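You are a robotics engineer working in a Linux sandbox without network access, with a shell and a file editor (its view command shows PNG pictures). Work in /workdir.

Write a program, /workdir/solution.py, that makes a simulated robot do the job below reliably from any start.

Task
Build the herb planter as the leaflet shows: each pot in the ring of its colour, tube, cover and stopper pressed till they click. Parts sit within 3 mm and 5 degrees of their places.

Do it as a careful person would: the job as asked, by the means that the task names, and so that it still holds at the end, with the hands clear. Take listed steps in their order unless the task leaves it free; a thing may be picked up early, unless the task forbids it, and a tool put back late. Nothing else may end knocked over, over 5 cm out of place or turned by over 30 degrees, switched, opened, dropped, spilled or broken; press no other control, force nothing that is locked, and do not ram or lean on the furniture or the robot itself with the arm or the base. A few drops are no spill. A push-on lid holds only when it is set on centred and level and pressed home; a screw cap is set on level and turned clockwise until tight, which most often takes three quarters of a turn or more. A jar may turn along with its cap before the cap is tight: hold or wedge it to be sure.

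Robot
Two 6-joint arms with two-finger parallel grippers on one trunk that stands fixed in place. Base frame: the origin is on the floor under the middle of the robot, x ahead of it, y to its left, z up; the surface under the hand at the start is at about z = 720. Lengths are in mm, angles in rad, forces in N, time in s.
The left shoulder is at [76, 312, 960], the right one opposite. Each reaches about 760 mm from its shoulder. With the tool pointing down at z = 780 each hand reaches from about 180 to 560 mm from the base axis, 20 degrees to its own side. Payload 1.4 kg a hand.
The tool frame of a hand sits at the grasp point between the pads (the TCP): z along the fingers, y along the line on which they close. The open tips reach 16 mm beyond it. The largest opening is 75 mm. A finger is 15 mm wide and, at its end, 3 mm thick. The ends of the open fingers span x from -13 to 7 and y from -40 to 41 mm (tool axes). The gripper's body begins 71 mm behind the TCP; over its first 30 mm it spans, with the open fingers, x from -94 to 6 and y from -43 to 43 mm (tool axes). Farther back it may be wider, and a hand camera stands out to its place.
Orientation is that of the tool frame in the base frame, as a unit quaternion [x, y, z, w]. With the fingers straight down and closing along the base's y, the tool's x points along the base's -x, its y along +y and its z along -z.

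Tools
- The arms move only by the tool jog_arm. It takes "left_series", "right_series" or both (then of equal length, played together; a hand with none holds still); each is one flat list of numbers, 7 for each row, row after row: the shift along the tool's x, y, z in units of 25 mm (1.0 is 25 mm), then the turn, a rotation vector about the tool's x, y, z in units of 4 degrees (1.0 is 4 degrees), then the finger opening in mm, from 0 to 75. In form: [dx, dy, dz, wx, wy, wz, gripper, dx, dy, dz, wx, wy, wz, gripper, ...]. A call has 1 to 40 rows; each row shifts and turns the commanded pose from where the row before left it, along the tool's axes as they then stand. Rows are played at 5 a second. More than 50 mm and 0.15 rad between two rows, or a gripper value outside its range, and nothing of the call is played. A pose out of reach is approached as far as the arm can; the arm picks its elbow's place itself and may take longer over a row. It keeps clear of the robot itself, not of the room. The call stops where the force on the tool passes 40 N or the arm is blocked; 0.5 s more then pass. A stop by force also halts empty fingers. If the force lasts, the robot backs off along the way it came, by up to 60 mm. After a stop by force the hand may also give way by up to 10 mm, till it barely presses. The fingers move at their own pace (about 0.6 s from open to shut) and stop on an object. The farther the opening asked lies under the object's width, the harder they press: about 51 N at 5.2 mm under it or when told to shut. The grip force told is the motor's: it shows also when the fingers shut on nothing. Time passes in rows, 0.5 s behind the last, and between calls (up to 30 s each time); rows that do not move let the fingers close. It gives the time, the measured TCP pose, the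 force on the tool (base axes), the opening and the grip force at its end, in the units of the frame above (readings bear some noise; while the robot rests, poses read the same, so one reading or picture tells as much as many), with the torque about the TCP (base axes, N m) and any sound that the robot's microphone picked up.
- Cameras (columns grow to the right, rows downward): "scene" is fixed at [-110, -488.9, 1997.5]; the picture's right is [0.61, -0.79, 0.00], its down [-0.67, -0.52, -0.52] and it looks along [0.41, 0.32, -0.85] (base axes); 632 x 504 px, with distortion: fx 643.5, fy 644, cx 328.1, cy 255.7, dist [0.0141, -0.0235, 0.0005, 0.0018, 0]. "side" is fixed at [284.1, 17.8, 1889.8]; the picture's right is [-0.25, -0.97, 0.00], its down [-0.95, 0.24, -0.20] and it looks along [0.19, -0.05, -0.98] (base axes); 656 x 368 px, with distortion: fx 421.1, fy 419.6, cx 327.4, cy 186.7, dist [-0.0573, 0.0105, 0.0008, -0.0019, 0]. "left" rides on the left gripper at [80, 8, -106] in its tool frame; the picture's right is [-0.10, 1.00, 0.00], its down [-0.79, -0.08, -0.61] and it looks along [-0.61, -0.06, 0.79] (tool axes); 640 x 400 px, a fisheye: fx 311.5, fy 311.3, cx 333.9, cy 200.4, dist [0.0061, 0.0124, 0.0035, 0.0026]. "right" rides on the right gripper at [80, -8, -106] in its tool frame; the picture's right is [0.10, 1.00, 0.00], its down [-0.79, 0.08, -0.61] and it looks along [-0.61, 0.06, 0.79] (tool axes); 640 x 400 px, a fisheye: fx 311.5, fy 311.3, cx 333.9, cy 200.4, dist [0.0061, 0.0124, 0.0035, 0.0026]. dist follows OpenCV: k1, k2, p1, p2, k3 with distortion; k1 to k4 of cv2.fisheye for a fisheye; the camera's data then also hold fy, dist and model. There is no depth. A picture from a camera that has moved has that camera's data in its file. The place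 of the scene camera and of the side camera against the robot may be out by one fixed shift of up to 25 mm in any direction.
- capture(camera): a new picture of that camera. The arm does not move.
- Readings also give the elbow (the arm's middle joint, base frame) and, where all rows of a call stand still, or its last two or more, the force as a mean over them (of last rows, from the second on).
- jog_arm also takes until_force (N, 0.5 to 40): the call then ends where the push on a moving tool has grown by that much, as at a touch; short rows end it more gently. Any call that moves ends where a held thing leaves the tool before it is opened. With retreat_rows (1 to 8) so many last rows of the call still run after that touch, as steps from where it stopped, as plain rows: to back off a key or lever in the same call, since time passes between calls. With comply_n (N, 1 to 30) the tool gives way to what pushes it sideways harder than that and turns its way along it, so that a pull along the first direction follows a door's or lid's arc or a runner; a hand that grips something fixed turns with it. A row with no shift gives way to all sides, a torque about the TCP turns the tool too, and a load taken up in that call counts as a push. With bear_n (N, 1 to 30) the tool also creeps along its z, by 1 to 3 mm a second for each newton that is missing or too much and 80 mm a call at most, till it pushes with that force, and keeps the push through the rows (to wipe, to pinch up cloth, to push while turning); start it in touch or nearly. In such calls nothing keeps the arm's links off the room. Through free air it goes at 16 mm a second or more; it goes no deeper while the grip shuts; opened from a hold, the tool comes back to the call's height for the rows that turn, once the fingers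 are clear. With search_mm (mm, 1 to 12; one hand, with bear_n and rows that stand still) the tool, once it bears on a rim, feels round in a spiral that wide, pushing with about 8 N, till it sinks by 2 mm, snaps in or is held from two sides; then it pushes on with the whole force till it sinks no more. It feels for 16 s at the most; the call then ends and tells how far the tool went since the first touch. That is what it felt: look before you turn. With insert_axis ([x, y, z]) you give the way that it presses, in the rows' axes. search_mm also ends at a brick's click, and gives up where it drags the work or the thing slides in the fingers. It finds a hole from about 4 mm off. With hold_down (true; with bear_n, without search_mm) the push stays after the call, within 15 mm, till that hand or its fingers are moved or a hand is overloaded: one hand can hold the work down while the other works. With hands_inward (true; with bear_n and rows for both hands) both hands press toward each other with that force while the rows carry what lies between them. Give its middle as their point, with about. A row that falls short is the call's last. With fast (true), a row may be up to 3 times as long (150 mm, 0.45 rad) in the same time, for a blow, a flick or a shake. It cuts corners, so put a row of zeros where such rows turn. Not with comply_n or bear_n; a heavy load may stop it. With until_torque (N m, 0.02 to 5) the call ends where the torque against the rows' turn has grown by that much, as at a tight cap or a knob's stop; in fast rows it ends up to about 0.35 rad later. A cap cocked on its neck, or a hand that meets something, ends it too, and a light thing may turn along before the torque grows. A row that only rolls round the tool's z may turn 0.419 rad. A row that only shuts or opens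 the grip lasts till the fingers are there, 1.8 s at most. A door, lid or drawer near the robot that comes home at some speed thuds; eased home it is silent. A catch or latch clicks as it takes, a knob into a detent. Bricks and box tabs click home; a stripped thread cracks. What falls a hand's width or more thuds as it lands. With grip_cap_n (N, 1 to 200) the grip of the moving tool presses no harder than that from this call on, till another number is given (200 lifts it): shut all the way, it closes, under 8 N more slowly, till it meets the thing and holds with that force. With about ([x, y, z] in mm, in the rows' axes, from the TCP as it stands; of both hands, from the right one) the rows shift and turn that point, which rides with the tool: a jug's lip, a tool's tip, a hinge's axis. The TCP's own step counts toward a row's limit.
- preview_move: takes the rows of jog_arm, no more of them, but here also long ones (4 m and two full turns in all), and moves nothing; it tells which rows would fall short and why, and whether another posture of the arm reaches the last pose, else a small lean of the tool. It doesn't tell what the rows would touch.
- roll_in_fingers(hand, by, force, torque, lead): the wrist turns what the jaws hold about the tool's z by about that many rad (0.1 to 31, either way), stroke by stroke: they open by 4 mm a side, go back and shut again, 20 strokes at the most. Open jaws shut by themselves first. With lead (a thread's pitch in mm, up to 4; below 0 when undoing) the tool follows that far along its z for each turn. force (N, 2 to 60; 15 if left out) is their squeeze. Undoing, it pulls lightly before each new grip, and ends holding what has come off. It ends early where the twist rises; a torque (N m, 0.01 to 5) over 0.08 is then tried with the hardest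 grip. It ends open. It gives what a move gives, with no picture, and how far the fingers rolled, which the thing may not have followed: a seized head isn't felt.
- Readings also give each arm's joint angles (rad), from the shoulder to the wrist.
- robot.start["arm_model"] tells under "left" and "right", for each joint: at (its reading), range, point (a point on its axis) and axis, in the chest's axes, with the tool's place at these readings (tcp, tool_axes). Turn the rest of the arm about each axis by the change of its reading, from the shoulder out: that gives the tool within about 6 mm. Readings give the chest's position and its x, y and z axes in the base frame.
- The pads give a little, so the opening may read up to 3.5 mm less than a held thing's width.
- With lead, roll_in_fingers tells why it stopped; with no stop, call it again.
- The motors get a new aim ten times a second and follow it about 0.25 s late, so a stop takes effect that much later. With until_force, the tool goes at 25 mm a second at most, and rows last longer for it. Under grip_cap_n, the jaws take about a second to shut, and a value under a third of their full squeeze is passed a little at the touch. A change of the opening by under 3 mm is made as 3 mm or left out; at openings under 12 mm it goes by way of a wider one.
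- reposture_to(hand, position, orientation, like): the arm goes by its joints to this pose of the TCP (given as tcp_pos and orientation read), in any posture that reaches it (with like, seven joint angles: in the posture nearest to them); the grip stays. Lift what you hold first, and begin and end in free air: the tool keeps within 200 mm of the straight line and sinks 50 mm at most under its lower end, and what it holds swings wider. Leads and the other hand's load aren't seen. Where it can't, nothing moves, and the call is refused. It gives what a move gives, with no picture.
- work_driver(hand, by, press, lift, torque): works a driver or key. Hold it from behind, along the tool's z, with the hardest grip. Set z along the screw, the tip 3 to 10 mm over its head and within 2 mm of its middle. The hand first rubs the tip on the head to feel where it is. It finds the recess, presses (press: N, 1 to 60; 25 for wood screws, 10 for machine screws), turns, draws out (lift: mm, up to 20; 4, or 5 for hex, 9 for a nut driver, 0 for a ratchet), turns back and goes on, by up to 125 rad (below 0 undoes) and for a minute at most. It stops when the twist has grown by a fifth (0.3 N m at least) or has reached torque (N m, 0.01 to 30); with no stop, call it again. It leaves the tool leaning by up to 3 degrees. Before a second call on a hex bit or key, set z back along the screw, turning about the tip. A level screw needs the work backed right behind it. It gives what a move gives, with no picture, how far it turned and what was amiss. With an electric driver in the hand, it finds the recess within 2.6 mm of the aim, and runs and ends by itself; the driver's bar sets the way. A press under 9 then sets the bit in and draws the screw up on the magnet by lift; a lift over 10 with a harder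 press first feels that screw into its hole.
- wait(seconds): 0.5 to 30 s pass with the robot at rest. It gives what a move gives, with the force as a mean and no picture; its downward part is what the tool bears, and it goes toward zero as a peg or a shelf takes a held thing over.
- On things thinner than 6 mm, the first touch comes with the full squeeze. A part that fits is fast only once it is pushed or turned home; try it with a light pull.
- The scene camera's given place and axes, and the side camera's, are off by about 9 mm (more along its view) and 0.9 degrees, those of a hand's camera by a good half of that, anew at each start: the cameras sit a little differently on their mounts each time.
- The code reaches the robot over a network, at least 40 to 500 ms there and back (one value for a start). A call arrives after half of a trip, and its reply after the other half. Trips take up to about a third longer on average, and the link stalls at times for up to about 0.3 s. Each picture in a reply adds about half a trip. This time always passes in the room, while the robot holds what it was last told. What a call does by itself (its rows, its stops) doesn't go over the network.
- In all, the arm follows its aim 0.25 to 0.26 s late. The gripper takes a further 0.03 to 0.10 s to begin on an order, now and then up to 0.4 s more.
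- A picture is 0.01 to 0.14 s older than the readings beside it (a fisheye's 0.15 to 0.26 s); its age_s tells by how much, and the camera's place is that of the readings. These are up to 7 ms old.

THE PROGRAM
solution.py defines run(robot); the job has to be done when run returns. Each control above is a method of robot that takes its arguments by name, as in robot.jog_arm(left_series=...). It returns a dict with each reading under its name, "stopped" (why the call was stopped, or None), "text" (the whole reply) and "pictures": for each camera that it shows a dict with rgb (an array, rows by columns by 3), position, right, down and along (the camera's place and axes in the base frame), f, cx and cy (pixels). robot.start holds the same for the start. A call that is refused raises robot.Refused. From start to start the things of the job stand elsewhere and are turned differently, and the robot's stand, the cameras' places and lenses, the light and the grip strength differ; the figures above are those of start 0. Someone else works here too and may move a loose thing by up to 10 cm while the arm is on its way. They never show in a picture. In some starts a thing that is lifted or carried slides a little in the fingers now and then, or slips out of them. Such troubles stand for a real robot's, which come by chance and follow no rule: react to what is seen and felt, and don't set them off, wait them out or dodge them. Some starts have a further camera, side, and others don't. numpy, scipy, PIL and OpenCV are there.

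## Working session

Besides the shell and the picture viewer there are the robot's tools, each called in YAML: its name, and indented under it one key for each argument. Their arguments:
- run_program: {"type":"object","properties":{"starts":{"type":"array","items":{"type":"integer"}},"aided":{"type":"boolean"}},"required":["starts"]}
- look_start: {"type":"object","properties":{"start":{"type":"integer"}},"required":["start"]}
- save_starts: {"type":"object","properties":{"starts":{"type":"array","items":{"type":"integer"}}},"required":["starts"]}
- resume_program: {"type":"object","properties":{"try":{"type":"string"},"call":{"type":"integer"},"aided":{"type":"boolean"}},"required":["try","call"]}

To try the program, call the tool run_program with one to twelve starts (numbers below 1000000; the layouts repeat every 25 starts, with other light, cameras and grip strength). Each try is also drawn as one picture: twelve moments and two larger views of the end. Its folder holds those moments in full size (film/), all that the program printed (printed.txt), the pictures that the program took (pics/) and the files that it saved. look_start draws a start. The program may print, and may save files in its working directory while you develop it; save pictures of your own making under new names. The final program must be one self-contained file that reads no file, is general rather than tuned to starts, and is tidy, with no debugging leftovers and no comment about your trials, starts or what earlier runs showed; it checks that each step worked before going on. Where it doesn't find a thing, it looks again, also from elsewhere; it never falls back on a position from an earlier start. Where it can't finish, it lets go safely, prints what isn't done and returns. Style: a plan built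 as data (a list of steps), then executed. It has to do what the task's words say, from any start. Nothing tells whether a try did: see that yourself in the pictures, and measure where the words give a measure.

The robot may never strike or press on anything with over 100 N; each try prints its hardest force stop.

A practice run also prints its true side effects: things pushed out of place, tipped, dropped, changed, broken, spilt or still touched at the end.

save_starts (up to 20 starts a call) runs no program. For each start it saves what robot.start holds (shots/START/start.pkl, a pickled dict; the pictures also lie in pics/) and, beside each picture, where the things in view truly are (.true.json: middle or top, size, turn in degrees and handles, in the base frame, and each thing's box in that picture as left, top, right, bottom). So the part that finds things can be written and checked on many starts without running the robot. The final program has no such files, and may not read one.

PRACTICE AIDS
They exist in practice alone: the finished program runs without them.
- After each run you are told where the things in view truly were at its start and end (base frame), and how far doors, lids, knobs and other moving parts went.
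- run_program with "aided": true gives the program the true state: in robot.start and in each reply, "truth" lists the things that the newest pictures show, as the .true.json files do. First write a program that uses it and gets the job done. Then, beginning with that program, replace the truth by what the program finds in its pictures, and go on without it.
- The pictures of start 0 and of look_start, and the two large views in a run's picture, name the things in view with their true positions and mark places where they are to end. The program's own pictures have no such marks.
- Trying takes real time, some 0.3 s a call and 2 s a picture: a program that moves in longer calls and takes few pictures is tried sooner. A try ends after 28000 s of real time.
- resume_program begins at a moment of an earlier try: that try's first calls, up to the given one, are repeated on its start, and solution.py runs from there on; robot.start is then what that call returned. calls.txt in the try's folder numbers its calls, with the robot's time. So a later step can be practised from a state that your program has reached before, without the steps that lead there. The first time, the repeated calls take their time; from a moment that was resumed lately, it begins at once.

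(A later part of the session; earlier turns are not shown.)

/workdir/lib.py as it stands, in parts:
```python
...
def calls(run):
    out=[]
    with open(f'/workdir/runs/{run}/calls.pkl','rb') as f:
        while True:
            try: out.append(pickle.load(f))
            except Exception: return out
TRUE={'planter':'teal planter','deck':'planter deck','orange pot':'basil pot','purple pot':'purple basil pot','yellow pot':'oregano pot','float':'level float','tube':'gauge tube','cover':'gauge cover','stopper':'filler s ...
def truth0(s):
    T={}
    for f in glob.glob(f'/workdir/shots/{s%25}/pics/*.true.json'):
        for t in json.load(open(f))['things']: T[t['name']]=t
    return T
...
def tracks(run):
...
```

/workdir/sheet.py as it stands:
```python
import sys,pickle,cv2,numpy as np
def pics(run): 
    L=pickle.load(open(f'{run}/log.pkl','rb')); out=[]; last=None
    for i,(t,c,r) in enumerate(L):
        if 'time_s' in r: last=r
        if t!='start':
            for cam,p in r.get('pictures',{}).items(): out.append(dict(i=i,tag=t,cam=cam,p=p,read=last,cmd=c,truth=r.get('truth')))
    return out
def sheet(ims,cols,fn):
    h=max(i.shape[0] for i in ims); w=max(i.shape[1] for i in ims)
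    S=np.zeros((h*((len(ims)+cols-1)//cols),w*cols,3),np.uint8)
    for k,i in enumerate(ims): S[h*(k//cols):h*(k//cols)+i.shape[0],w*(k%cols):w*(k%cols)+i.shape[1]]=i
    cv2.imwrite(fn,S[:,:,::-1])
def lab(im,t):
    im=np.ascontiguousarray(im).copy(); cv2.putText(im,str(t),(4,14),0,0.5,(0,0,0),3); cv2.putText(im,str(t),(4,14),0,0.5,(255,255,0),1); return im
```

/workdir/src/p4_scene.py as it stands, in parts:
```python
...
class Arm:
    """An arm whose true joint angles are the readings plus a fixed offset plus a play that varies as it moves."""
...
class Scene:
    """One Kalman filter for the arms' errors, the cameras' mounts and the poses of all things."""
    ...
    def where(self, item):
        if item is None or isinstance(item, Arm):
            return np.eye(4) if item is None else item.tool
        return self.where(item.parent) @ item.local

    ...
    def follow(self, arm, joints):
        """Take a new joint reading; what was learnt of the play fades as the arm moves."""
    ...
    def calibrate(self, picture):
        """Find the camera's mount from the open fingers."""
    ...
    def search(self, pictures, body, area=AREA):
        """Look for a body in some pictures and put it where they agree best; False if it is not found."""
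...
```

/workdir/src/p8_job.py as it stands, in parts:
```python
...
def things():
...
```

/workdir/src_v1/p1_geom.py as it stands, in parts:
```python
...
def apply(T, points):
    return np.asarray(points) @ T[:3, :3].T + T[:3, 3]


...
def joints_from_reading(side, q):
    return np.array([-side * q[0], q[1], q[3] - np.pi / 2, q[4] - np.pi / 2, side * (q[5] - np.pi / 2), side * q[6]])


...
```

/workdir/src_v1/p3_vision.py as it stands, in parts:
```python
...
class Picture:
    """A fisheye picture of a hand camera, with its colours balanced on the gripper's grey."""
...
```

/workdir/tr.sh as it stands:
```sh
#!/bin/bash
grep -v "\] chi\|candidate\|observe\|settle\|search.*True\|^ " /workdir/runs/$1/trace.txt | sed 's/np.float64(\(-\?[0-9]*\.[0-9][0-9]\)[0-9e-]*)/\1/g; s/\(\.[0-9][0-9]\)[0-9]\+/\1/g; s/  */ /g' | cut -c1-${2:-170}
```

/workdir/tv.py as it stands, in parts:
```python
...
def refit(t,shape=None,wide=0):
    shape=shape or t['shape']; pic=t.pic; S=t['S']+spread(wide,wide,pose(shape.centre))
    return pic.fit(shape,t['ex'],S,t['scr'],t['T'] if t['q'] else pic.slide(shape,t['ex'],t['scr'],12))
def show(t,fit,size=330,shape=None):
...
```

run_program:
  starts: [0,1,5,7]
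  aided: true

```text
start 0: the program ran to its end; ended at 1068 s after 749 calls; force stops 0; side effects: none; picture: runs/020_start0/film.png
truly, at the start (base frame, mm): teal planter middle [594.0, -75.0, 755.0], turned -95.0 degrees; planter deck middle [403.0, -327.0, 751.0], turned -91.0 degrees; basil pot middle [580.0, 196.0, 778.0], turned 60.0 degrees; purple basil pot middle [450.0, 159.0, 777.0], turned -12.0 degrees; oregano pot middle [486.0, 312.0, 776.0], turned -16.0 degrees; level float middle [591.0, -370.0, 779.0], turned -90.0 degrees; gauge tube middle [498.0, -276.0, 745.0], turned -33.0 degrees; gauge cover middle [543.0, -402.0, 747.0], turned 162.0 degrees; filler stopper middle [342.0, 112.0, 741.0], turned 136.0 degrees; red towel middle [549.0, 502.0, 742.0], its own corners [[506.0, 397.0, 746.0], [638.0, 437.0, 723.0], [559.0, 464.0, 780.0], [450.0, 609.0, 723.0]], 19% lying open; planter parts board middle [511.0, -359.0, 734.0], turned -90.0 degrees; herb pot board middle [488.0, 240.0, 725.0], turned -88.0 degrees
truly, at the end (base frame, mm): teal planter middle [376.0, -62.0, 755.0], turned -91.0 degrees; planter deck middle [375.0, -61.0, 803.0], turned -91.0 degrees; basil pot middle [580.0, 196.0, 778.0], turned 60.0 degrees; purple basil pot middle [450.0, 159.0, 777.0], turned -12.0 degrees; oregano pot middle [486.0, 312.0, 776.0], turned -16.0 degrees; level float middle [591.0, -370.0, 779.0], turned -90.0 degrees; gauge tube middle [498.0, -276.0, 745.0], turned -33.0 degrees; gauge cover middle [542.0, -405.0, 747.0], turned -109.0 degrees; filler stopper middle [342.0, 112.0, 741.0], turned 136.0 degrees; planter parts board middle [511.0, -359.0, 734.0], turned -90.0 degrees; herb pot board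 middle [488.0, 240.0, 725.0], turned -88.0 degrees; red towel middle [549.0, 502.0, 742.0], its own corners [[506.0, 397.0, 746.0], [638.0, 437.0, 723.0], [559.0, 464.0, 780.0], [450.0, 609.0, 723.0]], 19% lying open
lay the deck into the planter: the deck does not go in
lay the deck into the planter: the deck does not go in
lay the deck into the planter: the planter is not to be seen
lay the deck into the planter: the planter is not to be seen
lay the deck into the planter: the planter is not to be seen
lay the deck into the planter: the planter is not to be seen
Not done: lay the deck into the planter; press the stopper in; press the tube in; stand the float in the tube; press the cover on; set the orange pot in its ring; set the purple pot in its ring; set the yellow pot in its ring

start 1: the program ran to its end; ended at 258 s after 131 calls; force stops 0; side effects: none; picture: runs/020_start1/film.png
truly, at the start (base frame, mm): teal planter middle [565.0, 50.0, 755.0], turned -90.0 degrees; planter deck middle [371.0, -239.0, 751.0], turned -88.0 degrees; basil pot middle [564.0, 235.0, 778.0], turned 58.0 degrees; purple basil pot middle [444.0, 236.0, 777.0], turned -131.0 degrees; oregano pot middle [319.0, 229.0, 776.0], turned 70.0 degrees; level float middle [532.0, -242.0, 779.0], turned -88.0 degrees; gauge tube middle [467.0, -208.0, 745.0], turned 160.0 degrees; gauge cover middle [493.0, -340.0, 747.0], turned -100.0 degrees; filler stopper middle [566.0, 305.0, 741.0], turned -83.0 degrees; herb pot board middle [457.0, 341.0, 725.0], turned -92.0 degrees; planter parts board middle [451.0, -236.0, 734.0], turned -88.0 degrees
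truly, at the end (base frame, mm): teal planter middle [565.0, 50.0, 755.0], turned -90.0 degrees; planter deck middle [371.0, -239.0, 751.0], turned -88.0 degrees; basil pot middle [564.0, 235.0, 778.0], turned 58.0 degrees; purple basil pot middle [444.0, 236.0, 777.0], turned -131.0 degrees; oregano pot middle [319.0, 229.0, 776.0], turned 70.0 degrees; level float middle [532.0, -242.0, 779.0], turned -88.0 degrees; gauge tube middle [467.0, -208.0, 745.0], turned 160.0 degrees; gauge cover middle [493.0, -340.0, 747.0], turned -100.0 degrees; filler stopper middle [566.0, 305.0, 741.0], turned -83.0 degrees; herb pot board middle [457.0, 341.0, 725.0], turned -92.0 degrees; planter parts board middle [451.0, -236.0, 734.0], turned -88.0 degrees; red towel middle [499.0, 602.0, 742.0], its own corners [[456.0, 497.0, 746.0], [588.0, 537.0, 723.0], [509.0, 564.0, 780.0], [400.0, 709.0, 723.0]], 19% lying open
draw the planter near: the planter is not before the fingers
draw the planter near: the planter is not before the fingers
draw the planter near: the planter is not before the fingers
draw the planter near: the planter is not before the fingers
draw the planter near: the planter is not before the fingers
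draw the planter near: the planter is not before the fingers
Not done: draw the planter near; lay the deck into the planter; press the stopper in; press the tube in; stand the float in the tube; press the cover on; set the orange pot in its ring; set the purple pot in its ring; set the yellow pot in its ring

start 5: the program ran to its end; ended at 617 s after 382 calls; force stops 0; side effects: none; picture: runs/020_start5/film.png
truly, at the start (base frame, mm): teal planter middle [546.0, -6.0, 755.0], turned -84.0 degrees; planter deck middle [368.0, -274.0, 751.0], turned -93.0 degrees; basil pot middle [568.0, 169.0, 778.0], turned 94.0 degrees; purple basil pot middle [309.0, 219.0, 777.0], turned 119.0 degrees; oregano pot middle [347.0, 360.0, 776.0], turned -122.0 degrees; level float middle [516.0, -329.0, 779.0], turned -89.0 degrees; gauge tube middle [616.0, -408.0, 740.0], turned -87.0 degrees; gauge cover middle [509.0, -402.0, 747.0], turned -55.0 degrees; filler stopper middle [539.0, 369.0, 741.0], turned -150.0 degrees; herb pot board middle [455.0, 290.0, 725.0], turned -90.0 degrees; planter parts board middle [436.0, -321.0, 734.0], turned -89.0 degrees; red towel middle [499.0, 552.0, 742.0], its own corners [[456.0, 447.0, 746.0], [588.0, 487.0, 723.0], [509.0, 514.0, 780.0], [400.0, 659.0, 723.0]], 19% lying open
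truly, at the end (base frame, mm): teal planter middle [396.0, 6.0, 755.0], turned -90.0 degrees; planter deck middle [397.0, 7.0, 803.0], turned -90.0 degrees; basil pot middle [568.0, 169.0, 778.0], turned 94.0 degrees; purple basil pot middle [309.0, 219.0, 777.0], turned 119.0 degrees; oregano pot middle [347.0, 360.0, 776.0], turned -122.0 degrees; level float middle [516.0, -329.0, 779.0], turned -89.0 degrees; gauge tube middle [420.0, 107.0, 780.0], turned -88.0 degrees; gauge cover middle [509.0, -402.0, 747.0], turned -55.0 degrees; filler stopper middle [370.0, 107.0, 800.0], turned 0.0 degrees; planter parts board middle [436.0, -321.0, 734.0], turned -89.0 degrees; herb pot board middle [455.0, 290.0, 725.0], turned -90.0 degrees; red towel middle [499.0, 552.0, 742.0], its own corners [[456.0, 447.0, 746.0], [588.0, 487.0, 723.0], [509.0, 514.0, 780.0], [400.0, 659.0, 723.0]], 19% lying open
stand the float in the tube: there is no way to grip the float
stand the float in the tube: there is no way to grip the float
stand the float in the tube: there is no way to grip the float
stand the float in the tube: there is no way to grip the float
stand the float in the tube: there is no way to grip the float
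stand the float in the tube: there is no way to grip the float
Not done: stand the float in the tube; press the cover on; set the orange pot in its ring; set the purple pot in its ring; set the yellow pot in its ring

start 7: the program ran to its end; ended at 1791 s after 1067 calls; force stops 0; side effects: none; picture: runs/020_start7/film.png
truly, at the start (base frame, mm): teal planter middle [515.0, -50.0, 755.0], turned -90.0 degrees; planter deck middle [290.0, -383.0, 751.0], turned -91.0 degrees; basil pot middle [526.0, 211.0, 778.0], turned -68.0 degrees; purple basil pot middle [393.0, 179.0, 777.0], turned -94.0 degrees; oregano pot middle [554.0, 131.0, 776.0], turned 97.0 degrees; level float middle [486.0, -364.0, 779.0], turned -91.0 degrees; gauge tube middle [388.0, -386.0, 745.0], turned 35.0 degrees; gauge cover middle [447.0, -297.0, 747.0], turned -96.0 degrees; filler stopper middle [382.0, 249.0, 741.0], turned -53.0 degrees; herb pot board middle [418.0, 233.0, 725.0], turned -89.0 degrees; planter parts board middle [406.0, -352.0, 734.0], turned -91.0 degrees
truly, at the end (base frame, mm): teal planter middle [373.0, -54.0, 755.0], turned -90.0 degrees; planter deck middle [378.0, -54.0, 808.0], turned -91.0 degrees; basil pot middle [527.0, 211.0, 778.0], turned -68.0 degrees; purple basil pot middle [393.0, 179.0, 777.0], turned -94.0 degrees; oregano pot middle [554.0, 131.0, 776.0], turned 97.0 degrees; level float middle [389.0, 262.0, 779.0], turned 37.0 degrees; gauge tube middle [404.0, 45.0, 786.0], turned 44.0 degrees; gauge cover middle [468.0, -296.0, 747.0], turned 2.0 degrees; filler stopper middle [353.0, 47.0, 802.0], turned -69.0 degrees; planter parts board middle [406.0, -352.0, 734.0], turned -91.0 degrees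; herb pot board middle [418.0, 233.0, 725.0], turned -89.0 degrees; red towel middle [449.0, 502.0, 742.0], its own corners [[406.0, 397.0, 746.0], [538.0, 437.0, 723.0], [459.0, 464.0, 780.0], [350.0, 610.0, 723.0]], 19% lying open
lay the deck into the planter: the deck does not go in
stand the float in the tube: the float has left the fingers
stand the float in the tube: the right arm was stopped on its way
stand the float in the tube: the left arm was stopped on its way
stand the float in the tube: the float does not come to sit
stand the float in the tube: the float does not come to sit
stand the float in the tube: the float does not come to sit
Not done: stand the float in the tube; press the cover on; set the orange pot in its ring; set the purple pot in its ring; set the yellow pot in its ring
```

```bash
cd /workdir; ls runs | tail -4
```

```text
020_start0
020_start1
020_start5
020_start7
```

```bash
cd /workdir; ./tr.sh 020_start5 150 | grep -v option | head -70; tail -1 runs/020_start*/trace.txt
```

```text
[42] DONE find the things
[55] berth 0.35 [481.62 0.99 719.69] -85.00 [375. 14. 720.] -90.0 []
[66] take miss planter [-3.23 2.25 1.03]
[70] take miss planter [-0.32 1.36 -1.07]
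[71] gripped 4.8 57.1
[85] DONE draw the planter near
[94] fetch deck right 1.80 18 [ -0.06 -0.98 -0.21 -1. 0.06 0. 0.01 0.21 -0.98 408.26 -287.5 769.77]
[111] take miss deck [-1.59 0.09 -1.23]
[112] gripped 12.6 56.2
[115] in hand deck 0.93 [-1.26 0.47 -3.62 0.01 -0. -0. ]
[119] in hand deck 0.93 [ -1.28 0.72 -10.79 0.01 -0.01 -0. ]
[123] in hand deck 0.92 [ -1.38 0.67 -11.02 0.01 -0.01 -0. ]
[135] in hand deck 0.94 [-0.55 0.25 -8.89 -0.02 -0.04 -0. ]
[136] peck deck 0 drift -2.5 [ 1.49 -1.95 -2.4 ] [ 3.39 -1.07 -0.77] [4.25 4.21 2.64] [0.8, 0.2, 4.2]
[146] in hand deck 0.94 [-0.73 0.04 -9.95 -0.02 -0.04 -0.01]
[147] peck deck 1 drift -0.8 [-2.23 -0.91 -3.23] [-1.82 -0.47 -5.79] [ 2.27 -5.08 0.42] [-0.3, -0.8, 1.2]
[149] home deck 0 [1.89 2.19 0.28] [3.2, 2.7, -1.1]
[151] home deck 6 [ 1. -0.33 0.19] [1.6, 1.5, 10.5]
[154] in hand deck 0.95 [ -0.88 -0.08 -10. -0.02 -0.04 -0. ]
[155] before release deck [2.71 1.79 0.38]
[161] released deck [2.65 1.55 0.35]
[161] DONE lay the deck into the planter
[174] fetch stopper left 1.36 18 [ 0. 1. 0.01 1. -0. -0. -0. 0.01 -1. 536.8 371.06 759.03]
[185] take miss stopper [ 2.09 -0.57 -2.1 ]
[191] take miss stopper [ 0.32 -0.14 -1.06]
[192] gripped 25.5 56.7
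[195] in hand stopper 0.94 [ 0.59 -0.21 0.37 -0.01 -0.04 0. ]
[199] in hand stopper 0.94 [ 1.29 -0.33 -0.34 -0.02 -0.05 -0. ]
[202] in hand stopper 0.93 [ 1.38 -0.36 -0.42 -0.02 -0.06 -0. ]
[207] in hand stopper 0.96 [ 1.39 -0.37 -0.66 -0.02 -0.05 0. ]
[207] peck stopper 0 drift -2.9 [-1.08 -2.76 -1.59] [-1.97 -2.76 -1.11] [ 3.39 -1.11 0.78] [0.8, 0.7, 9.0]
[217] in hand stopper 1.0 [ 1.43 -0.39 -0.68 -0.02 -0.05 -0. ]
[217] peck stopper 1 drift -1.0 [-0.05 0.94 -8.57] [ 0. 0.28 -8.59] [ 0.28 -8.59 0.62] [-0.2, 0.9, 4.5]
[219] home stopper 0 [2.01 1.24 0.56] [2.2, 0.0, 5.7]
[221] home stopper 6 [ 0.84 -0.62 0.35] [0.1, 0.3, 12.6]
[223] home stopper 12 [ 1.26 -1.48 0.39] [-0.2, 1.5, 18.1]
[224] heard/stopped snap None
[225] home stopper 18 [ 1.76 -3.57 0.42] [0.6, 0.6, 23.1]
[228] in hand stopper 1.0 [ 1.79 -0.37 -0.63 -0.02 -0.05 0. ]
[228] before release stopper [ 0.41 -0.39 0.19]
[233] released stopper [ 0.45 -0. 0.92]
[233] DONE press the stopper in
[241] fetch tube right 0.00 18 [ -0.75 -0.45 -0.48 -0.51 0.86 -0. 0.41 0.25 -0.88 607.89 -412.38 748.17]
[258] take miss tube [4.31 2.99 4.47]
[266] take miss tube [ 1.18 1.67 -1. ]
[267] gripped 24.9 56.5
[270] in hand tube 0.87 [-0.35 0.08 -1.52 0. 0. 0. ]
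[270] meeting 3.29 [ 0.32 -0.44 -0.84 -0.81 0.32 -0.48 0.48 0.84 -0.26 420. -20. 910. ] [ -0.58 -0.53 0.62 -0.81 0.33 -0.48 0.05 -0.78 -0.62 423.69 15
[274] in hand tube 0.82 [-0.07 0.08 -1.39 0. -0. -0. ]
[289] take miss tube [ 0.39 -0.05 1.1 ]
[290] gripped 30.6 57.0
[297] in hand tube 0.86 [-0.03 -0.7 -0.36 -0.01 0.01 -0. ]
[301] in hand tube 0.92 [-0.87 -0.47 1.28 -0.01 0.03 -0. ]
[304] in hand tube 0.91 [-1.19 -0.39 1.77 -0.01 0.02 -0. ]
[311] in hand tube 0.90 [-1.19 -0.33 2.03 -0.01 0.02 -0. ]
[311] peck tube 0 drift 0.0 [-1.07 0.63 -7.29] [-0.98 0.62 -6.27] [ 1.16 -6.27 0.14] [0.5, -1.0, 0.9]
[313] home tube 0 [ 1.36 39.27 0.19] [-0.2, 0.0, 1.0]
[315] home tube 0 [ 0.89 24.85 0.21] [1.0, -0.3, 1.0]
[317] home tube 0 [ 2. 10.69 0.1 ] [-0.4, 1.3, 0.2]
[319] home tube 0 [0.72 2.46 0.1 ] [0.5, -0.3, 6.4]
[321] home tube 0 [1.32 2.45 0.15] [3.3, -0.8, 6.3]
[323] home tube 6 [0.36 1.21 0.22] [-0.9, -0.1, 12.5]
[325] home tube 12 [2.73 0.8 0.33] [-1.0, 0.9, 16.8]
[326] heard/stopped snap None
[327] home tube 18 [ 1.73 -1.89 0.51] [0.2, -0.4, 22.8]
[330] in hand tube 0.89 [-2.29 -0.37 2.2 -0.01 0.04 -0. ]
[330] before release tube [2.18 1.97 0.75]
[335] released tube [1.5 2.28 0.28]
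[335] DONE press the tube in
[344] TROUBLE stand the float in the tube there is no way to grip the floattail: option used in invalid context -- 1
```

```bash
cd /workdir; ./tr.sh 020_start0 150 | grep -v "option\|in hand" | head -40
```

```text
[42] DONE find the things
[51] berth 1.48 [605.45 -85.08 718.78] -95.73 [375. -58. 720.] -90.0 []
[62] take miss planter [-0.43 -0.71 -1.07]
[63] gripped 4.9 51.1
[76] DONE draw the planter near
[84] fetch deck right 1.70 18 [ -0.04 -1. 0. -1. 0.04 0.01 -0.01 -0. -1. 451.66 -343.77 770.36]
[95] take miss deck [-0.1 0.47 -1.31]
[96] gripped 12.6 50.9
[114] peck deck 0 drift 1.2 [-0.94 0.83 -0.53] [-0.03 0.08 -2.91] [ 0.55 -0.16 1.26] [0.5, -0.6, 2.8]
[127] peck deck 1 drift 1.7 [-2.47 -0.45 0.29] [-1.6 -1.55 -1.93] [ 3.85 -0.4 1.01] [0.6, -0.2, 3.6]
[136] peck deck 2 drift 0.7 [ 0.11 -0.71 0.88] [ 1.23 -1.54 -0.97] [ 2.43 -0.27 0.46] [2.2, -0.2, 3.5]
[149] peck deck 3 drift 2.4 [-2.54 0.03 0.67] [-1.58 -1.09 -1.99] [ 2.57 -0.66 0.68] [-0.1, -2.1, 2.5]
[156] peck deck 4 drift 0.2 [ 0.84 -1.75 0.8 ] [ 1.67 -2.84 -0.86] [ 3.61 -0.7 0.19] [0.7, -0.4, 4.3]
[169] peck deck 5 drift -0.9 [ 0.67 -1.29 1.4 ] [ 1.77 -2.71 -0.28] [4.14 0.24 0.48] [1.2, -0.9, 4.0]
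[182] peck deck 6 drift 1.7 [-3.3 0.41 0.5 ] [-2. -0.81 -1.77] [ 2.6 -0.3 0.71] [1.1, -1.2, 3.0]
[189] peck deck 7 drift -1.2 [ 1.38 -2.96 0.65] [ 2.29 -3.84 -0.58] [5.08 0.32 0.63] [2.2, 2.2, 5.2]
[198] peck deck 8 drift 0.4 [-1.7 1.5 1.51] [-0.75 0.74 -0.74] [ 1.37 -0.17 0.29] [0.7, -0.6, 5.1]
[211] peck deck 9 drift 1.7 [-1.27 -0.14 -0.09] [-0.47 -0.71 -1.56] [2.3 0.38 1.07] [1.5, -1.0, 4.5]
[220] peck deck 10 drift 0.1 [ 1.44 -0.44 -1.21] [ 2.47 -1.41 -2.69] [ 3.04 -1.56 0.56] [0.8, -0.7, 2.4]
[235] peck deck 11 drift -0.2 [-2.84 -0.62 -0.5 ] [-2.2 -1.38 -2.13] [3.85 0.25 1.26] [0.7, 0.2, 4.2]
[236] TROUBLE lay the deck into the planter the deck does not go in
[254] peck deck 0 drift -1.1 [ 1.13 -0.52 -1.06] [ 1.68 -0.41 -1.64] [1.45 0.8 1.17] [0.1, -0.6, 3.8]
[261] peck deck 1 drift 0.1 [-0.8 0.36 0.51] [ 0.3 -0.63 -0.8 ] [0.77 0.94 0.78] [1.1, -0.4, 4.1]
[268] peck deck 2 drift 0.3 [-0.06 0.52 1.31] [0.79 0.19 0.18] [1.11 0.99 0.44] [0.9, 0.6, 5.2]
[279] peck deck 3 drift 2.3 [-2.38 1.08 1.33] [-1.48 0.25 0.05] [1.75 0.65 0.3 ] [2.6, 1.3, 5.3]
[286] peck deck 4 drift 2.1 [-1.15 -0.34 0.55] [-0.55 -1. -0.82] [2.41 0.58 0.84] [1.2, 0.1, 1.8]
[299] peck deck 5 drift 2.7 [-1.64 0.23 0.94] [-0.82 -0.14 -0.47] [1.04 1.04 0.68] [1.6, -0.8, 2.5]
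[308] peck deck 6 drift -0.5 [ 1.19 -2.32 0.52] [ 2.03 -2.52 -0.68] [4.12 0.15 0.56] [1.9, 0.4, 4.6]
[315] peck deck 7 drift 1.5 [-0.59 -0.58 0.97] [ 0.13 -1.39 -0.73] [1.89 0.8 0.78] [1.6, 0.1, 3.3]
[324] peck deck 8 drift 1.1 [-1.49 0.7 1.34] [-1.31 0.03 -0.19] [1.78 0.69 0.49] [-0.4, -0.6, 4.5]
[331] peck deck 9 drift -4.3 [ 2.79 -5.9 -0.57] [ 3.13 -5.99 0.11] [8.96 1.67 1.8 ] [2.5, 0.6, 4.7]
[338] peck deck 10 drift 0.5 [0.6 3.23 2.77] [1.1 2.64 0.86] [3.5 1.05 0.3 ] [1.2, 2.7, 6.4]
[347] peck deck 11 drift 1.3 [-5.38 0.8 1.11] [-5.07 0.49 -0.02] [5.36 1.49 0.68] [0.8, -0.5, 4.4]
[348] TROUBLE lay the deck into the planter the deck does not go in
[367] peck deck 0 drift -2.7 [ 2.06 -1.81 -6.53] [ 2.21 -1.29 -6.95] [ 2.92 -6.66 0.31] [1.4, 0.7, 0.8]
[369] home deck 0 [1.87 1.98 0.25] [-5.5, -4.8, -1.1]
[371] home deck 6 [ 1.33 -0.08 0.12] [2.7, 1.3, 11.8]
[375] before release deck [2.04 1.48 0.3 ]
[381] released deck [3.06 1.03 0.28]
[394] search planter False False
```

```bash
cd /workdir; export OMP_NUM_THREADS=1; ./tr.sh 020_start7 150 | grep -v "option\|in hand" | sed -n 8,75p | cut -c1-130; python tv.py planter "d<330" 020_start1 020_start0
```

```text
[102] gripped 12.6 58.8
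[120] peck deck 0 drift 1.1 [-0.79 0.77 -0.34] [-0.41 1.17 -0.57] [1.42 0.87 0.65] [2.3, 2.5, 4.0]
[127] peck deck 1 drift -0.4 [ 0.36 -1.03 0.34] [ 0.35 -1.2 -0.95] [ 1.54 -0.85 0.18] [1.9, 0.7, 3.3]
[134] peck deck 2 drift 0.0 [-0.64 -0.43 -0.22] [-0.52 -0.65 -1.66] [ 1.55 -1.52 0.33] [3.0, 1.4, 4.0]
[142] peck deck 3 drift 2.6 [-2.38 1.49 -2.06] [-2.48 0.94 -3.23] [ 3.24 -2.07 0.71] [-0.2, -0.6, -0.8]
[151] peck deck 4 drift 0.1 [ 0.56 -1.67 1.84] [ 0.72 -1.78 0.49] [1.98 1.34 0.59] [1.3, 0.5, 3.8]
[162] peck deck 5 drift 0.8 [-0.62 0.01 -0.09] [-0.59 -0.11 -1.1 ] [ 0.77 -0.87 0.25] [1.9, 1.3, 2.6]
[171] peck deck 6 drift 2.9 [-3.16 0.76 -1.48] [-2.9 0.43 -3.34] [ 3.14 -1.76 0.81] [0.9, -0.5, -0.7]
[178] peck deck 7 drift 0.3 [ 1.62 -2.28 0.68] [ 1.84 -2.47 -0.03] [3.19 0.29 0.23] [1.4, 0.6, 4.1]
[187] peck deck 8 drift -0.0 [-0.96 -0.06 -0.5 ] [-1.43 0.24 -1.17] [ 1.88 -0.57 0.36] [0.5, 1.4, 2.4]
[198] peck deck 9 drift 1.7 [-1.48 -0.67 0.16] [-1.49 -1.06 -1.12] [ 2.19 -0.12 0.62] [2.2, 1.1, 4.3]
[209] peck deck 10 drift 2.0 [1.38 1.51 1.41] [1.56 1.04 0.65] [2.22 1.66 0.75] [0.6, 0.3, 3.4]
[219] peck deck 11 drift 2.2 [-3.53 0.57 -1.46] [-3.46 0.63 -3.4 ] [ 4. -1.94 0.73] [-0.3, -0.1, 0.1]
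[220] TROUBLE lay the deck into the planter the deck does not go in
[238] peck deck 0 drift -0.5 [-0.19 -0.69 -0.34] [ 1.27 0.5 -0.73] [ 1.68 -0.09 0.32] [2.0, 1.9, 3.0]
[245] peck deck 1 drift 1.1 [-2.98 -0.34 -0.73] [-2.54 -0.18 -5.91] [ 3.02 -5.52 0.43] [-0.6, -0.2, 0.0]
[247] home deck 0 [ 2.04 -2.97 0.23] [2.7, 3.3, 2.0]
[249] before release deck [2.89 1.29 0.59]
[256] released deck [3.15 0.82 0.41]
[265] DONE lay the deck into the planter
[274] fetch stopper left 1.39 18 [ -0.5 -0.87 0.03 -0.87 0.5 0. -0.02 -0.02 -1. 388.18 250.8 758.42]
[287] take miss stopper [-0.37 0.35 -0.98]
[288] gripped 25.4 58.9
[309] peck stopper 0 drift 0.5 [-0.12 0.83 -8.2 ] [-0.41 0.21 -8.12] [ 0.46 -8.12 0.59] [0.7, -0.7, 3.1]
[311] home stopper 0 [1.52 1.19 0.58] [0.7, 1.3, 5.1]
[313] home stopper 6 [0.73 0.2 0.4 ] [1.4, -0.8, 11.9]
[314] heard/stopped snap None
[315] home stopper 12 [ 1.04 -1.45 0.45] [0.7, 0.1, 17.8]
[319] before release stopper [0.49 0.04 1.36]
[325] released stopper [0.7 0.57 1.41]
[325] DONE press the stopper in
[334] fetch tube right 0.25 18 [ -0.52 0.73 -0.44 0.82 0.58 -0. 0.25 -0.36 -0.9 389.94 -375.31 753.93]
[348] take miss tube [ 1.86 -0.41 2.69]
[352] take miss tube [ 0.37 -0.12 1.61]
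[353] gripped 24.8 58.9
[356] meeting 3.42 [ 0.18 -0.68 -0.71 -0.89 0.18 -0.41 0.41 0.71 -0.57 350. 70. 910. ] [ -0.2 -0.52 0.83 -0.98 0.09 -0.18 0.02 -0.
[375] take miss tube [ 1.57 -0.73 -0.73]
[376] gripped 29.6 58.6
[399] peck tube 0 drift 1.8 [-0.27 2.48 -4.7 ] [-0.09 0.92 -4.91] [ 0.93 -4.91 0.66] [-0.6, 0.0, 2.3]
[401] home tube 0 [ 1.06 42.63 0.19] [0.2, 0.2, 1.3]
[403] home tube 0 [ 1.28 30.66 0.09] [0.2, 0.7, 1.0]
[405] home tube 0 [ 2.05 19.51 0.5 ] [-0.9, -1.0, 2.0]
[407] home tube 0 [0.93 7.64 0.42] [-0.6, -0.1, 0.7]
[409] home tube 0 [0.91 1.45 0.12] [-0.5, 1.1, 4.5]
[411] home tube 0 [0.76 1.45 0.09] [-0.7, -0.2, 4.2]
[413] home tube 6 [1.05 1.45 0.15] [0.3, 0.5, 10.4]
[415] home tube 12 [1.36 0.41 0.22] [1.1, -0.4, 15.7]
[416] heard/stopped snap None
[417] home tube 18 [ 1.16 -1.79 0.14] [-0.1, -0.7, 22.7]
[421] before release tube [0.94 1.12 0.53]
[427] released tube [1.64 0.7 0.78]
[427] DONE press the tube in
[436] fetch float right 0.29 18 [ -0.93 0.23 -0.29 0.24 0.97 -0. 0.28 -0.07 -0.96 491.36 -362.16 831.2 ]
[453] take miss float [ 0.34 1.21 -0.45]
[454] gripped 12.6 18.9
[476] fetch float right 0.31 18 [ -0.25 -0.93 -0.27 -0.97 0.26 0. 0.07 0.26 -0.96 392.77 -264.23 831.34]
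[487] take miss float [-0.73 -0.85 -1.45]
[488] gripped 12.6 15.0
[491] TROUBLE stand the float in the tube the float has left the fingers
[492] heard/stopped None stopped in row 1 (right hand): the held thing left the tool; the commanded pose is now the measured one
[493] TROUBLE stand the float in the tube the right arm was stopped on its way
[506] fetch float right 0.04 18 [ -0.56 0.83 0.07 0.83 0.56 -0. -0.04 0.06 -1. 405.1 -293.46 751.16]
[523] take miss float [ 0.42 -0.07 1.12]
[524] gripped 16.2 16.4
[527] meeting 3.38 [ -0. -0.82 -0.57 -1. 0. 0. 0. 0.57 -0.82 490. 70. 850. ] [ -0.48 -0.73 0.49 -0.87 0.3 -0.4 0.14 -0.62 -0.78 48
[544] take miss float [0.76 0.14 0.33]
[545] gripped 12.4 17.4
[573] peck float 0 drift 17.2 [16.42 6.44 -1.58] [-3.92 -1.13 0.17] [ 4.08 0.17 10.5 ] [1.8, -2.4, 6.5]
73
```

View /workdir/v/a.jpg

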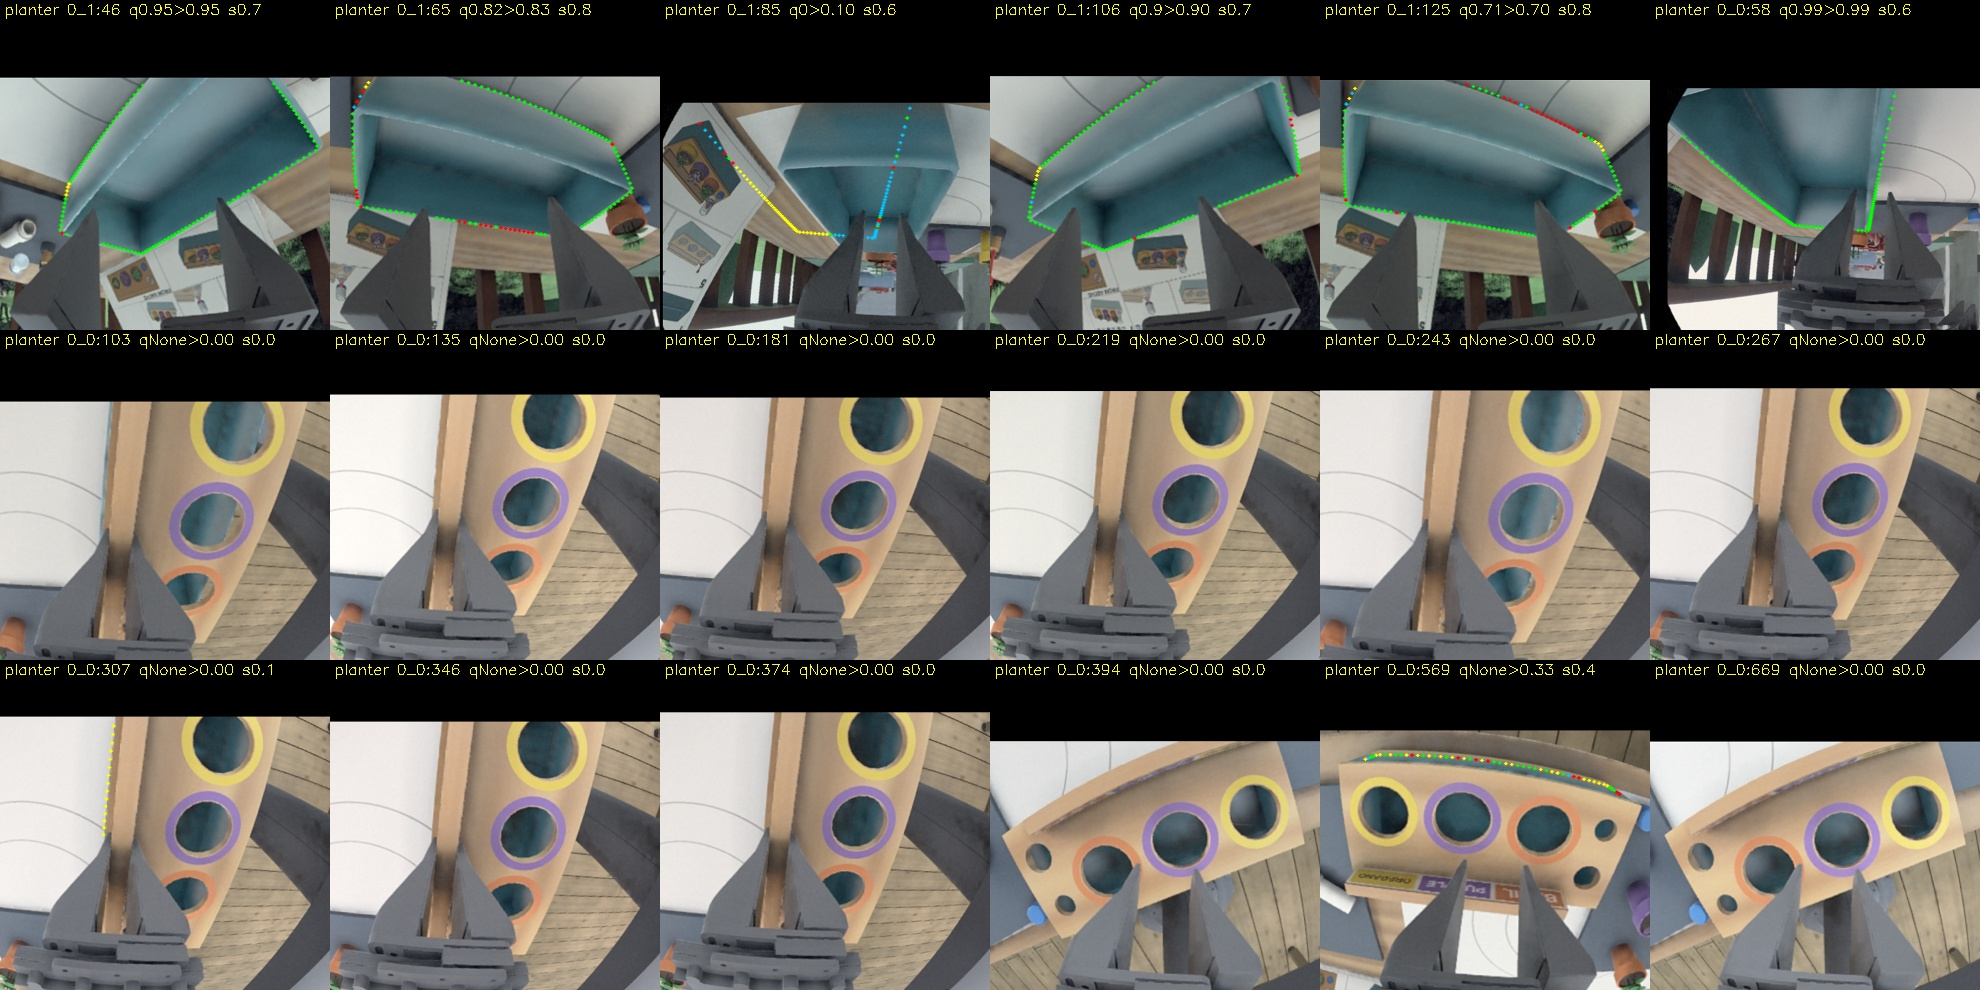

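```bash
cd /workdir; export OMP_NUM_THREADS=1; grep -v "chi\|candidate" runs/020_start1/trace.txt | head -40 | cut -c1-200; grep "candidate planter" runs/020_start1/trace.txt | head; python - <<'EOF'
from lib import *
C=calls('020_start1')
for n in (45,46,49,50,55,56,57,58,59,60,84,85):
    k,a,r=C[n]
    print(n,k,r.get('time_s'),r.get('left_tcp_pos'),r.get('right_tcp_pos'),[(t['centre'],t['yaw']) for t in r.get('truth') or [] if 'teal' in t['name']])
EOF
```

```text
[42] search pot board True [ -0.    -0.     1.   456.7  349.35 719.92]
[42] search parts board True [   0.     -0.      1.    432.67 -188.56  720.2 ]
[42] search planter True [  0.    -0.     1.   575.28  52.19 719.71]
[42] search deck True [   0.01   -0.01    1.    353.12 -201.35  746.42]
[42] search orange pot True [  0.01  -0.     1.   565.01 245.4  735.89]
[42] search purple pot True [  0.    -0.     1.   442.66 244.17 735.88]
[42] search yellow pot True [ -0.     0.     1.   318.09 234.49 734.81]
[42] search float True [  -0.02   -0.01    1.    520.53 -181.26  729.82]
[42] search cover True [  -0.02    1.      0.    489.62 -310.14  745.91]
[42] search tube True [   0.22    0.97    0.05  435.01 -196.66  744.91]
[42] search stopper True [ -0.02   0.01   1.   565.37 317.45 730.02]
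[42] DONE find the things
[46] observe left {'planter': 0.95, 'deck': 0, 'float': 0, 'tube': 0}
[50] observe left {'planter': 0.85, 'pot board': 1.0, 'orange pot': 0.81, 'purple pot': 0.78}
[50] berth 3.286373383774047 [568.85  58.46 719.71] -88.51203720469104 [375.  74. 720.] -90.0 []
[55] observe right {'planter': 0, 'yellow pot': 0}
[55] TROUBLE draw the planter near the planter is not before the fingers
[61] observe left {'planter': 0.88, 'orange pot': 0.83, 'float': 0, 'tube': 0}
[65] observe left {'planter': 0.82, 'pot board': 1.0, 'orange pot': 0.88, 'purple pot': 0.81}
[65] berth 3.2341823175278583 [568.34  59.57 719.8 ] -88.66151779492067 [375.  74. 720.] -90.0 []
[70] observe right {'planter': 0, 'yellow pot': 0}
[70] TROUBLE draw the planter near the planter is not before the fingers
[76] observe left {'planter': 0.85, 'orange pot': 0.79, 'float': 0, 'tube': 0}
[80] observe left {'planter': 0.85, 'pot board': 1.0, 'orange pot': 0.89, 'purple pot': 0.8}
[80] berth 3.237154595856398 [568.03  59.92 719.85] -88.74345743826638 [375.  74. 720.] -90.0 []
[85] observe right {'planter': 0, 'purple pot': 0, 'yellow pot': 0}
[85] TROUBLE draw the planter near the planter is not before the fingers
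[91] observe left {'planter': 0.88, 'orange pot': 0.86, 'float': 0.66, 'tube': 0}
[95] observe left {'planter': 0.88, 'pot board': 0.92, 'orange pot': 0.83, 'purple pot': 0.91}
[95] berth 3.067840439813822 [569.31  63.14 719.06] -88.64292368972052 [375.  74. 720.] -90.0 []
[100] observe right {'planter': 0, 'purple pot': 0, 'yellow pot': 0}
[100] TROUBLE draw the planter near the planter is not before the fingers
[106] observe left {'planter': 0.9, 'orange pot': 0.8, 'float': 0.8, 'tube': 0}
[110] observe left {'planter': 0.85, 'pot board': 0.95, 'orange pot': 0.88, 'purple pot': 0.9}
[110] berth 3.038821294429486 [569.47  63.5  719.1 ] -88.6699008808061 [375.  74. 720.] -90.0 []
[115] observe right {'planter': 0, 'purple pot': 0, 'yellow pot': 0}
[115] TROUBLE draw the planter near the planter is not before the fingers
[121] observe left {'planter': 0.9, 'orange pot': 0.77, 'float': 0.8, 'tube': 0}
[125] observe left {'planter': 0.71, 'pot board': 0.94, 'orange pot': 0.89, 'purple pot': 0.88}
[125] berth 3.0368436067029947 [569.24  63.38 719.15] -88.77806540281045 [375.  74. 720.] -90.0 []
[42] candidate planter [518. 120. 755.] [0. 0. 1.] 0.36 [0.91, 0.95, None, None, 0.75, None, 0, None, 0, 0]
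[42] candidate planter [502. 120. 755.] [0. 0. 1.] 0.38 [0.91, 0.95, None, None, 0.77, None, 0, None, 0, 0]
[42] candidate planter [566.  48. 755.] [0. 0. 1.] 1.01 [0.89, None, None, None, 0, None, 0.82, 0.91, None, 0.79]
[42] candidate planter [582.  48. 755.] [0. 0. 1.] 1.0 [0.88, None, None, None, 0, None, 0.82, 0.91, None, 0.79]
[42] candidate planter [526. 104. 755.] [0. 0. 1.] 0.39 [0.94, None, None, 0.91, 0.78, None, 0, None, 0, 0]
45 wait 93.8 [523.1, 74.5, 850.9] [265.5, -332.4, 960.3] [([565.0, 50.0, 755.0], -90.0)]
46 capture None None None [([565.0, 50.0, 755.0], -90.0)]
49 wait 99.7 [520.8, 5.2, 852.3] [265.4, -332.3, 960.3] [([565.0, 50.0, 755.0], -90.0)]
50 capture None None None [([565.0, 50.0, 755.0], -90.0)]
55 capture None None None [([565.0, 50.0, 755.0], -90.0)]
56 jog_arm 113.7 [274.6, 322.8, 961.7] [558.4, -66.5, 860.3] [([565.0, 50.0, 755.0], -90.0)]
57 jog_arm 117.2 [274.4, 322.9, 961.6] [270.1, -360.2, 960.8] [([565.0, 50.0, 755.0], -90.0)]
58 jog_arm 120.3 [507.7, 63.4, 850.3] [268.0, -360.5, 960.4] [([565.0, 50.0, 755.0], -90.0)]
59 wait 121.5 [511.0, 59.3, 852.8] [267.9, -360.5, 960.3] [([565.0, 50.0, 755.0], -90.0)]
60 wait 122.7 [511.2, 59.2, 852.9] [267.8, -360.5, 960.3] [([565.0, 50.0, 755.0], -90.0)]
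84 wait 168.3 [275.6, 321.9, 961.1] [555.9, -37.1, 823.2] [([565.0, 50.0, 755.0], -90.0)]
85 capture None None None [([565.0, 50.0, 755.0], -90.0)]
```

```bash
cd /workdir; export OMP_NUM_THREADS=1; cat det.py; grep "candidate .* board" runs/020_start1/trace.txt;  cat > rs.py <<'EOF'
# replay the survey of a run and show the arms' estimated errors
from lib import *
import sys
def survey(run,verbose=True):
    arms=[Arm('right'),Arm('left')]; sc=Scene(arms,things()); P=[]; C=calls(run)
    for k,a,r in C:
        if 'time_s' in r:
            for arm in arms: sc.follow(arm,joints_from_reading(arm.side,r[arm.name+'_joint angles'])); arm.opening=r[arm.name+'_gripper_width']
        if k=='capture':
            P.append(Picture(r['pictures'][a['camera']],arms[a['camera']=='left']))
            if len(P) in (5,10): [sc.calibrate(p) for p in P[-5:]]
            if len(P)==10: break
    T=truth0(int(run.split('start')[1]))
    for b in sc.bodies.values():
        if b.shape.key:
            f=sc.search(P,b,b.area); t=T[TRUE[b.name]]
            if verbose: print('%-11s'%b.name,f,f and (apply(sc.where(b),b.shape.centre)-t['centre']).round(),*[np.degrees(a.error[:6]).round(1) for a in arms])
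    return sc,P,T
if __name__=='__main__':
    for run in sys.argv[1:]: print(run); survey(run)
EOF
python rs.py 020_start1 020_start0
```

```text
from lib import *
import lib,sys,time
def one(run,show=False):
    sc,P=replay(run); tr=truth0(int(run.split('start')[1])); t0=time.time(); out=run
    ab=Scene.absorb; log=[]; T=[]
    lib.trace=lambda *w:T.append(w)
    def absorb(pic,item,shape,fit):
        ok=ab(sc,pic,item,shape,fit); log.append((item.name,P.index(pic),fit,'%s%d%s'%('*'*(T[-1][2]>0),T[-1][3],'' if ok else '!'),sc.screens(pic,item))); return ok
    sc.absorb=absorb
    S={h:[p for p in P if p.arm.name==h] for h in SIDE}
    out+=' cal '+''.join(str(int(sc.calibrate(p))) for p in S['left'][:3]+S['right'][:3]); ims=[]
    sur=S['right'][:5]+S['left'][:5]
    for b in sc.bodies.values():
        t1=time.time(); del T[:]
        ok=sc.search(sur,b,b.area); b.cands=[w for w in T if w[0]=='candidate']; log[:]=[l for l in log if l[0]!=b.name]
        b.t=time.time()-t1; b.res=''
    for p in P:
        if p not in sur:
            for b in sc.known(): r=sc.track(p,b); b.res+='.' if r is None else '+' if r else 'x'
    for b in sc.bodies.values():
        if b.local is None: out+=f'\n  {b.name} NOT FOUND'; continue
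        e=apply(b.local,b.shape.centre)-tr[TRUE[b.name]]['centre'] if TRUE[b.name] in tr else np.zeros(3)
        L=[l for l in log if l[0]==b.name]
        out+='\n  %-11s %s err %s tilt %.0f yaw %.0f %.0fs q%.2f chi %s | %s'%(b.name,b.res,e.round(1),np.degrees(angle_between(b.local[:3,2],Z)),np.degrees(yaw_of(b.local)),b.t,np.mean([l[2].quality for l in L]),' '.join(l[3] for l in L),sorted([float(c[4]) for c in b.cands])[::-1])
    print(out,'\n  total %.0fs'%(time.time()-t0),flush=True)
    if show:
        for n in show:
            L=sorted([l for l in log if l[0]==n],key=lambda l:norm(l[2].pose[:3,3])/l[2].seen**.5)[:3]
            ims+=[crop(P[l[1]],sc[n].shape,l[2].pose,l[4],330,'%s %d q%.2f'%(n,l[1],l[2].quality)) for l in L]
        sheet(ims,6 if len(ims)>12 else 3,'v/a.jpg')
    return sc,P,log
if __name__=='__main__':
    one(sys.argv[1],sys.argv[2:])
[42] candidate pot board [458. 346. 725.] [0. 0. 1.] 1.29 [0.91, None, None, None, None, 0.74, 0.84, None, 0.76, 0.78]
[42] candidate pot board [474. 362. 725.] [0. 0. 1.] 1.39 [0.91, None, None, None, None, 0.85, 0.84, None, 0.76, 0.78]
[42] candidate pot board [434. 354. 725.] [0. 0. 1.] 1.28 [0.73, None, None, None, None, 0.84, None, 0.91, 0.76, 0.78]
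[42] candidate pot board [426. 338. 725.] [0. 0. 1.] 1.28 [0.73, None, None, None, None, 0.84, None, 0.92, 0.76, 0.78]
[42] candidate parts board [ 410. -184.  725.] [0. 0. 1.] 1.05 [0.82, 0.78, 0.81, 0.94, 0.85, 0, None, None, None, 0]
[42] candidate parts board [ 418. -200.  725.] [0. 0. 1.] 1.02 [0.82, 0.74, 0.81, 0.94, 0.85, 0, None, None, None, 0]
[42] candidate parts board [ 450. -240.  725.] [0. 0. 1.] -0.27 [0.71, None, 0, 0, 0, 0, None, None, 0.63, 0.84]
020_start1
pot board   True [-0.  8. -0.] [ 2.9 -0.2  1.4  1.6  3.6  0.9] [ 1.  -0.1 -0.3  0.6 -0.5 -2. ]
parts board True [-18.  47.  -9.] [ 6.4 -1.1  1.1  0.6  0.9 -2. ] [ 1.1  0.2 -0.7  0.5 -0.6 -1.8]
planter     True [10.  2. -0.] [ 6.3 -1.2  1.2  0.7  0.9 -2. ] [ 1.2  0.  -0.4  0.3 -0.9 -2.4]
deck        True [-18.  38.   1.] [ 6.3 -1.   1.   0.8  0.9 -2.1] [ 1.2  0.  -0.4  0.3 -0.9 -2.4]
orange pot  True [ 1. 10.  5.] [ 6.5 -1.   1.   0.8  0.9 -2.1] [ 1.5 -0.  -0.   0.1 -0.9 -2.6]
purple pot  True [-1.  8.  6.] [ 6.6 -1.   1.   0.8  0.9 -2.1] [ 1.7 -0.2  0.3  0.1 -1.  -2.9]
yellow pot  True [-1.  6.  6.] [ 6.6 -1.   1.   0.8  0.9 -2.1] [ 1.7 -0.4  0.5  0.1 -0.9 -2.9]
float       True [-13.  60.  -0.] [ 6.7 -0.9  0.8  0.8  0.7 -2. ] [ 1.8 -0.4  0.5  0.1 -0.9 -2.9]
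cover       True [-3. 54. -1.] [ 6.6 -0.9  0.8  0.7  0.8 -2. ] [ 1.8 -0.4  0.5  0.1 -0.9 -2.9]
tube        True [-22.  50.   2.] [ 6.6 -0.8  0.8  0.7  0.8 -2. ] [ 1.7 -0.4  0.5  0.  -0.9 -2.9]
stopper     True [-1. 12.  1.] [ 6.7 -0.8  0.8  0.7  0.8 -2. ] [ 1.8 -0.3  0.6  0.1 -0.9 -2.9]
020_start0
pot board   True [12. -1.  0.] [-1.9  0.  -0.9 -0.5  0.9 -3.6] [ 0.1 -0.7 -0.5 -2.3 -0.4 -1.1]
parts board True [ 5. -8. -9.] [-1.8 -0.5 -0.2 -0.7  0.7 -4.2] [-0.2 -0.6 -0.6 -2.2 -0.5 -1.2]
planter     True [16. -2. -0.] [-2.1 -0.  -0.9 -0.8  0.7 -3.7] [ 0.4 -0.7 -0.3 -2.8 -0.2 -1.6]
deck        True [ 4. -7.  2.] [-2.1 -0.2 -0.4 -0.8  0.7 -4.2] [ 0.1 -0.6 -0.5 -2.7 -0.2 -1.7]
orange pot  True [18. -4. -1.] [-2.1 -0.2 -0.4 -0.8  0.7 -4.2] [ 0.1 -0.3 -0.7 -2.8 -0.4 -1.7]
purple pot  True [13. -2.  1.] [-2.2 -0.3 -0.3 -0.9  0.6 -4.2] [ 0.1 -0.1 -0.4 -3.1 -0.5 -1.8]
yellow pot  True [15. -3.  2.] [-2.2 -0.3 -0.3 -0.9  0.6 -4.2] [ 0.   0.  -0.3 -3.3 -0.6 -1.6]
float       True [  9. -14.  -0.] [-2.2 -0.3 -0.3 -0.9  0.6 -4.2] [-0.  -0.  -0.3 -3.3 -0.6 -1.6]
cover       True [  2. -13.   1.] [-2.2 -0.3 -0.3 -0.9  0.6 -4.2] [-0.  -0.  -0.3 -3.3 -0.6 -1.6]
tube        True [  6. -10.   1.] [-2.2 -0.3 -0.2 -0.9  0.7 -4.3] [-0.1 -0.  -0.3 -3.3 -0.6 -1.6]
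stopper     True [14. -5.  1.] [-2.3 -0.3 -0.2 -0.9  0.6 -4.3] [-0.1  0.1 -0.4 -3.3 -0.6 -1.6]
```

```bash
cd /workdir; export OMP_NUM_THREADS=1; python - <<'EOF'
from lib import *
from tv import *
ims=[]
for run in ('020_start0','020_start5','020_start7'):
    T=[t for t in tracks(run) if t['name']=='planter' and t['q'] and t['n']>95]
    print([(t['n'],t['arm'],round(float(t['q']),2)) for t in T][:8])
    T=[t for t in T if t['arm']=='left' and t['n']>100][:2]
    ims.append(show(T[1],refit(T[1]),size=900))
ims=[im[130:770] for im in ims]
sheet(ims,2,'v/a.jpg')
EOF
```

```text
[(248, 'left', 0.61)]Traceback (most recent call last):
  File "<stdin>", line 8, in <module>
IndexError: list index out of range
```

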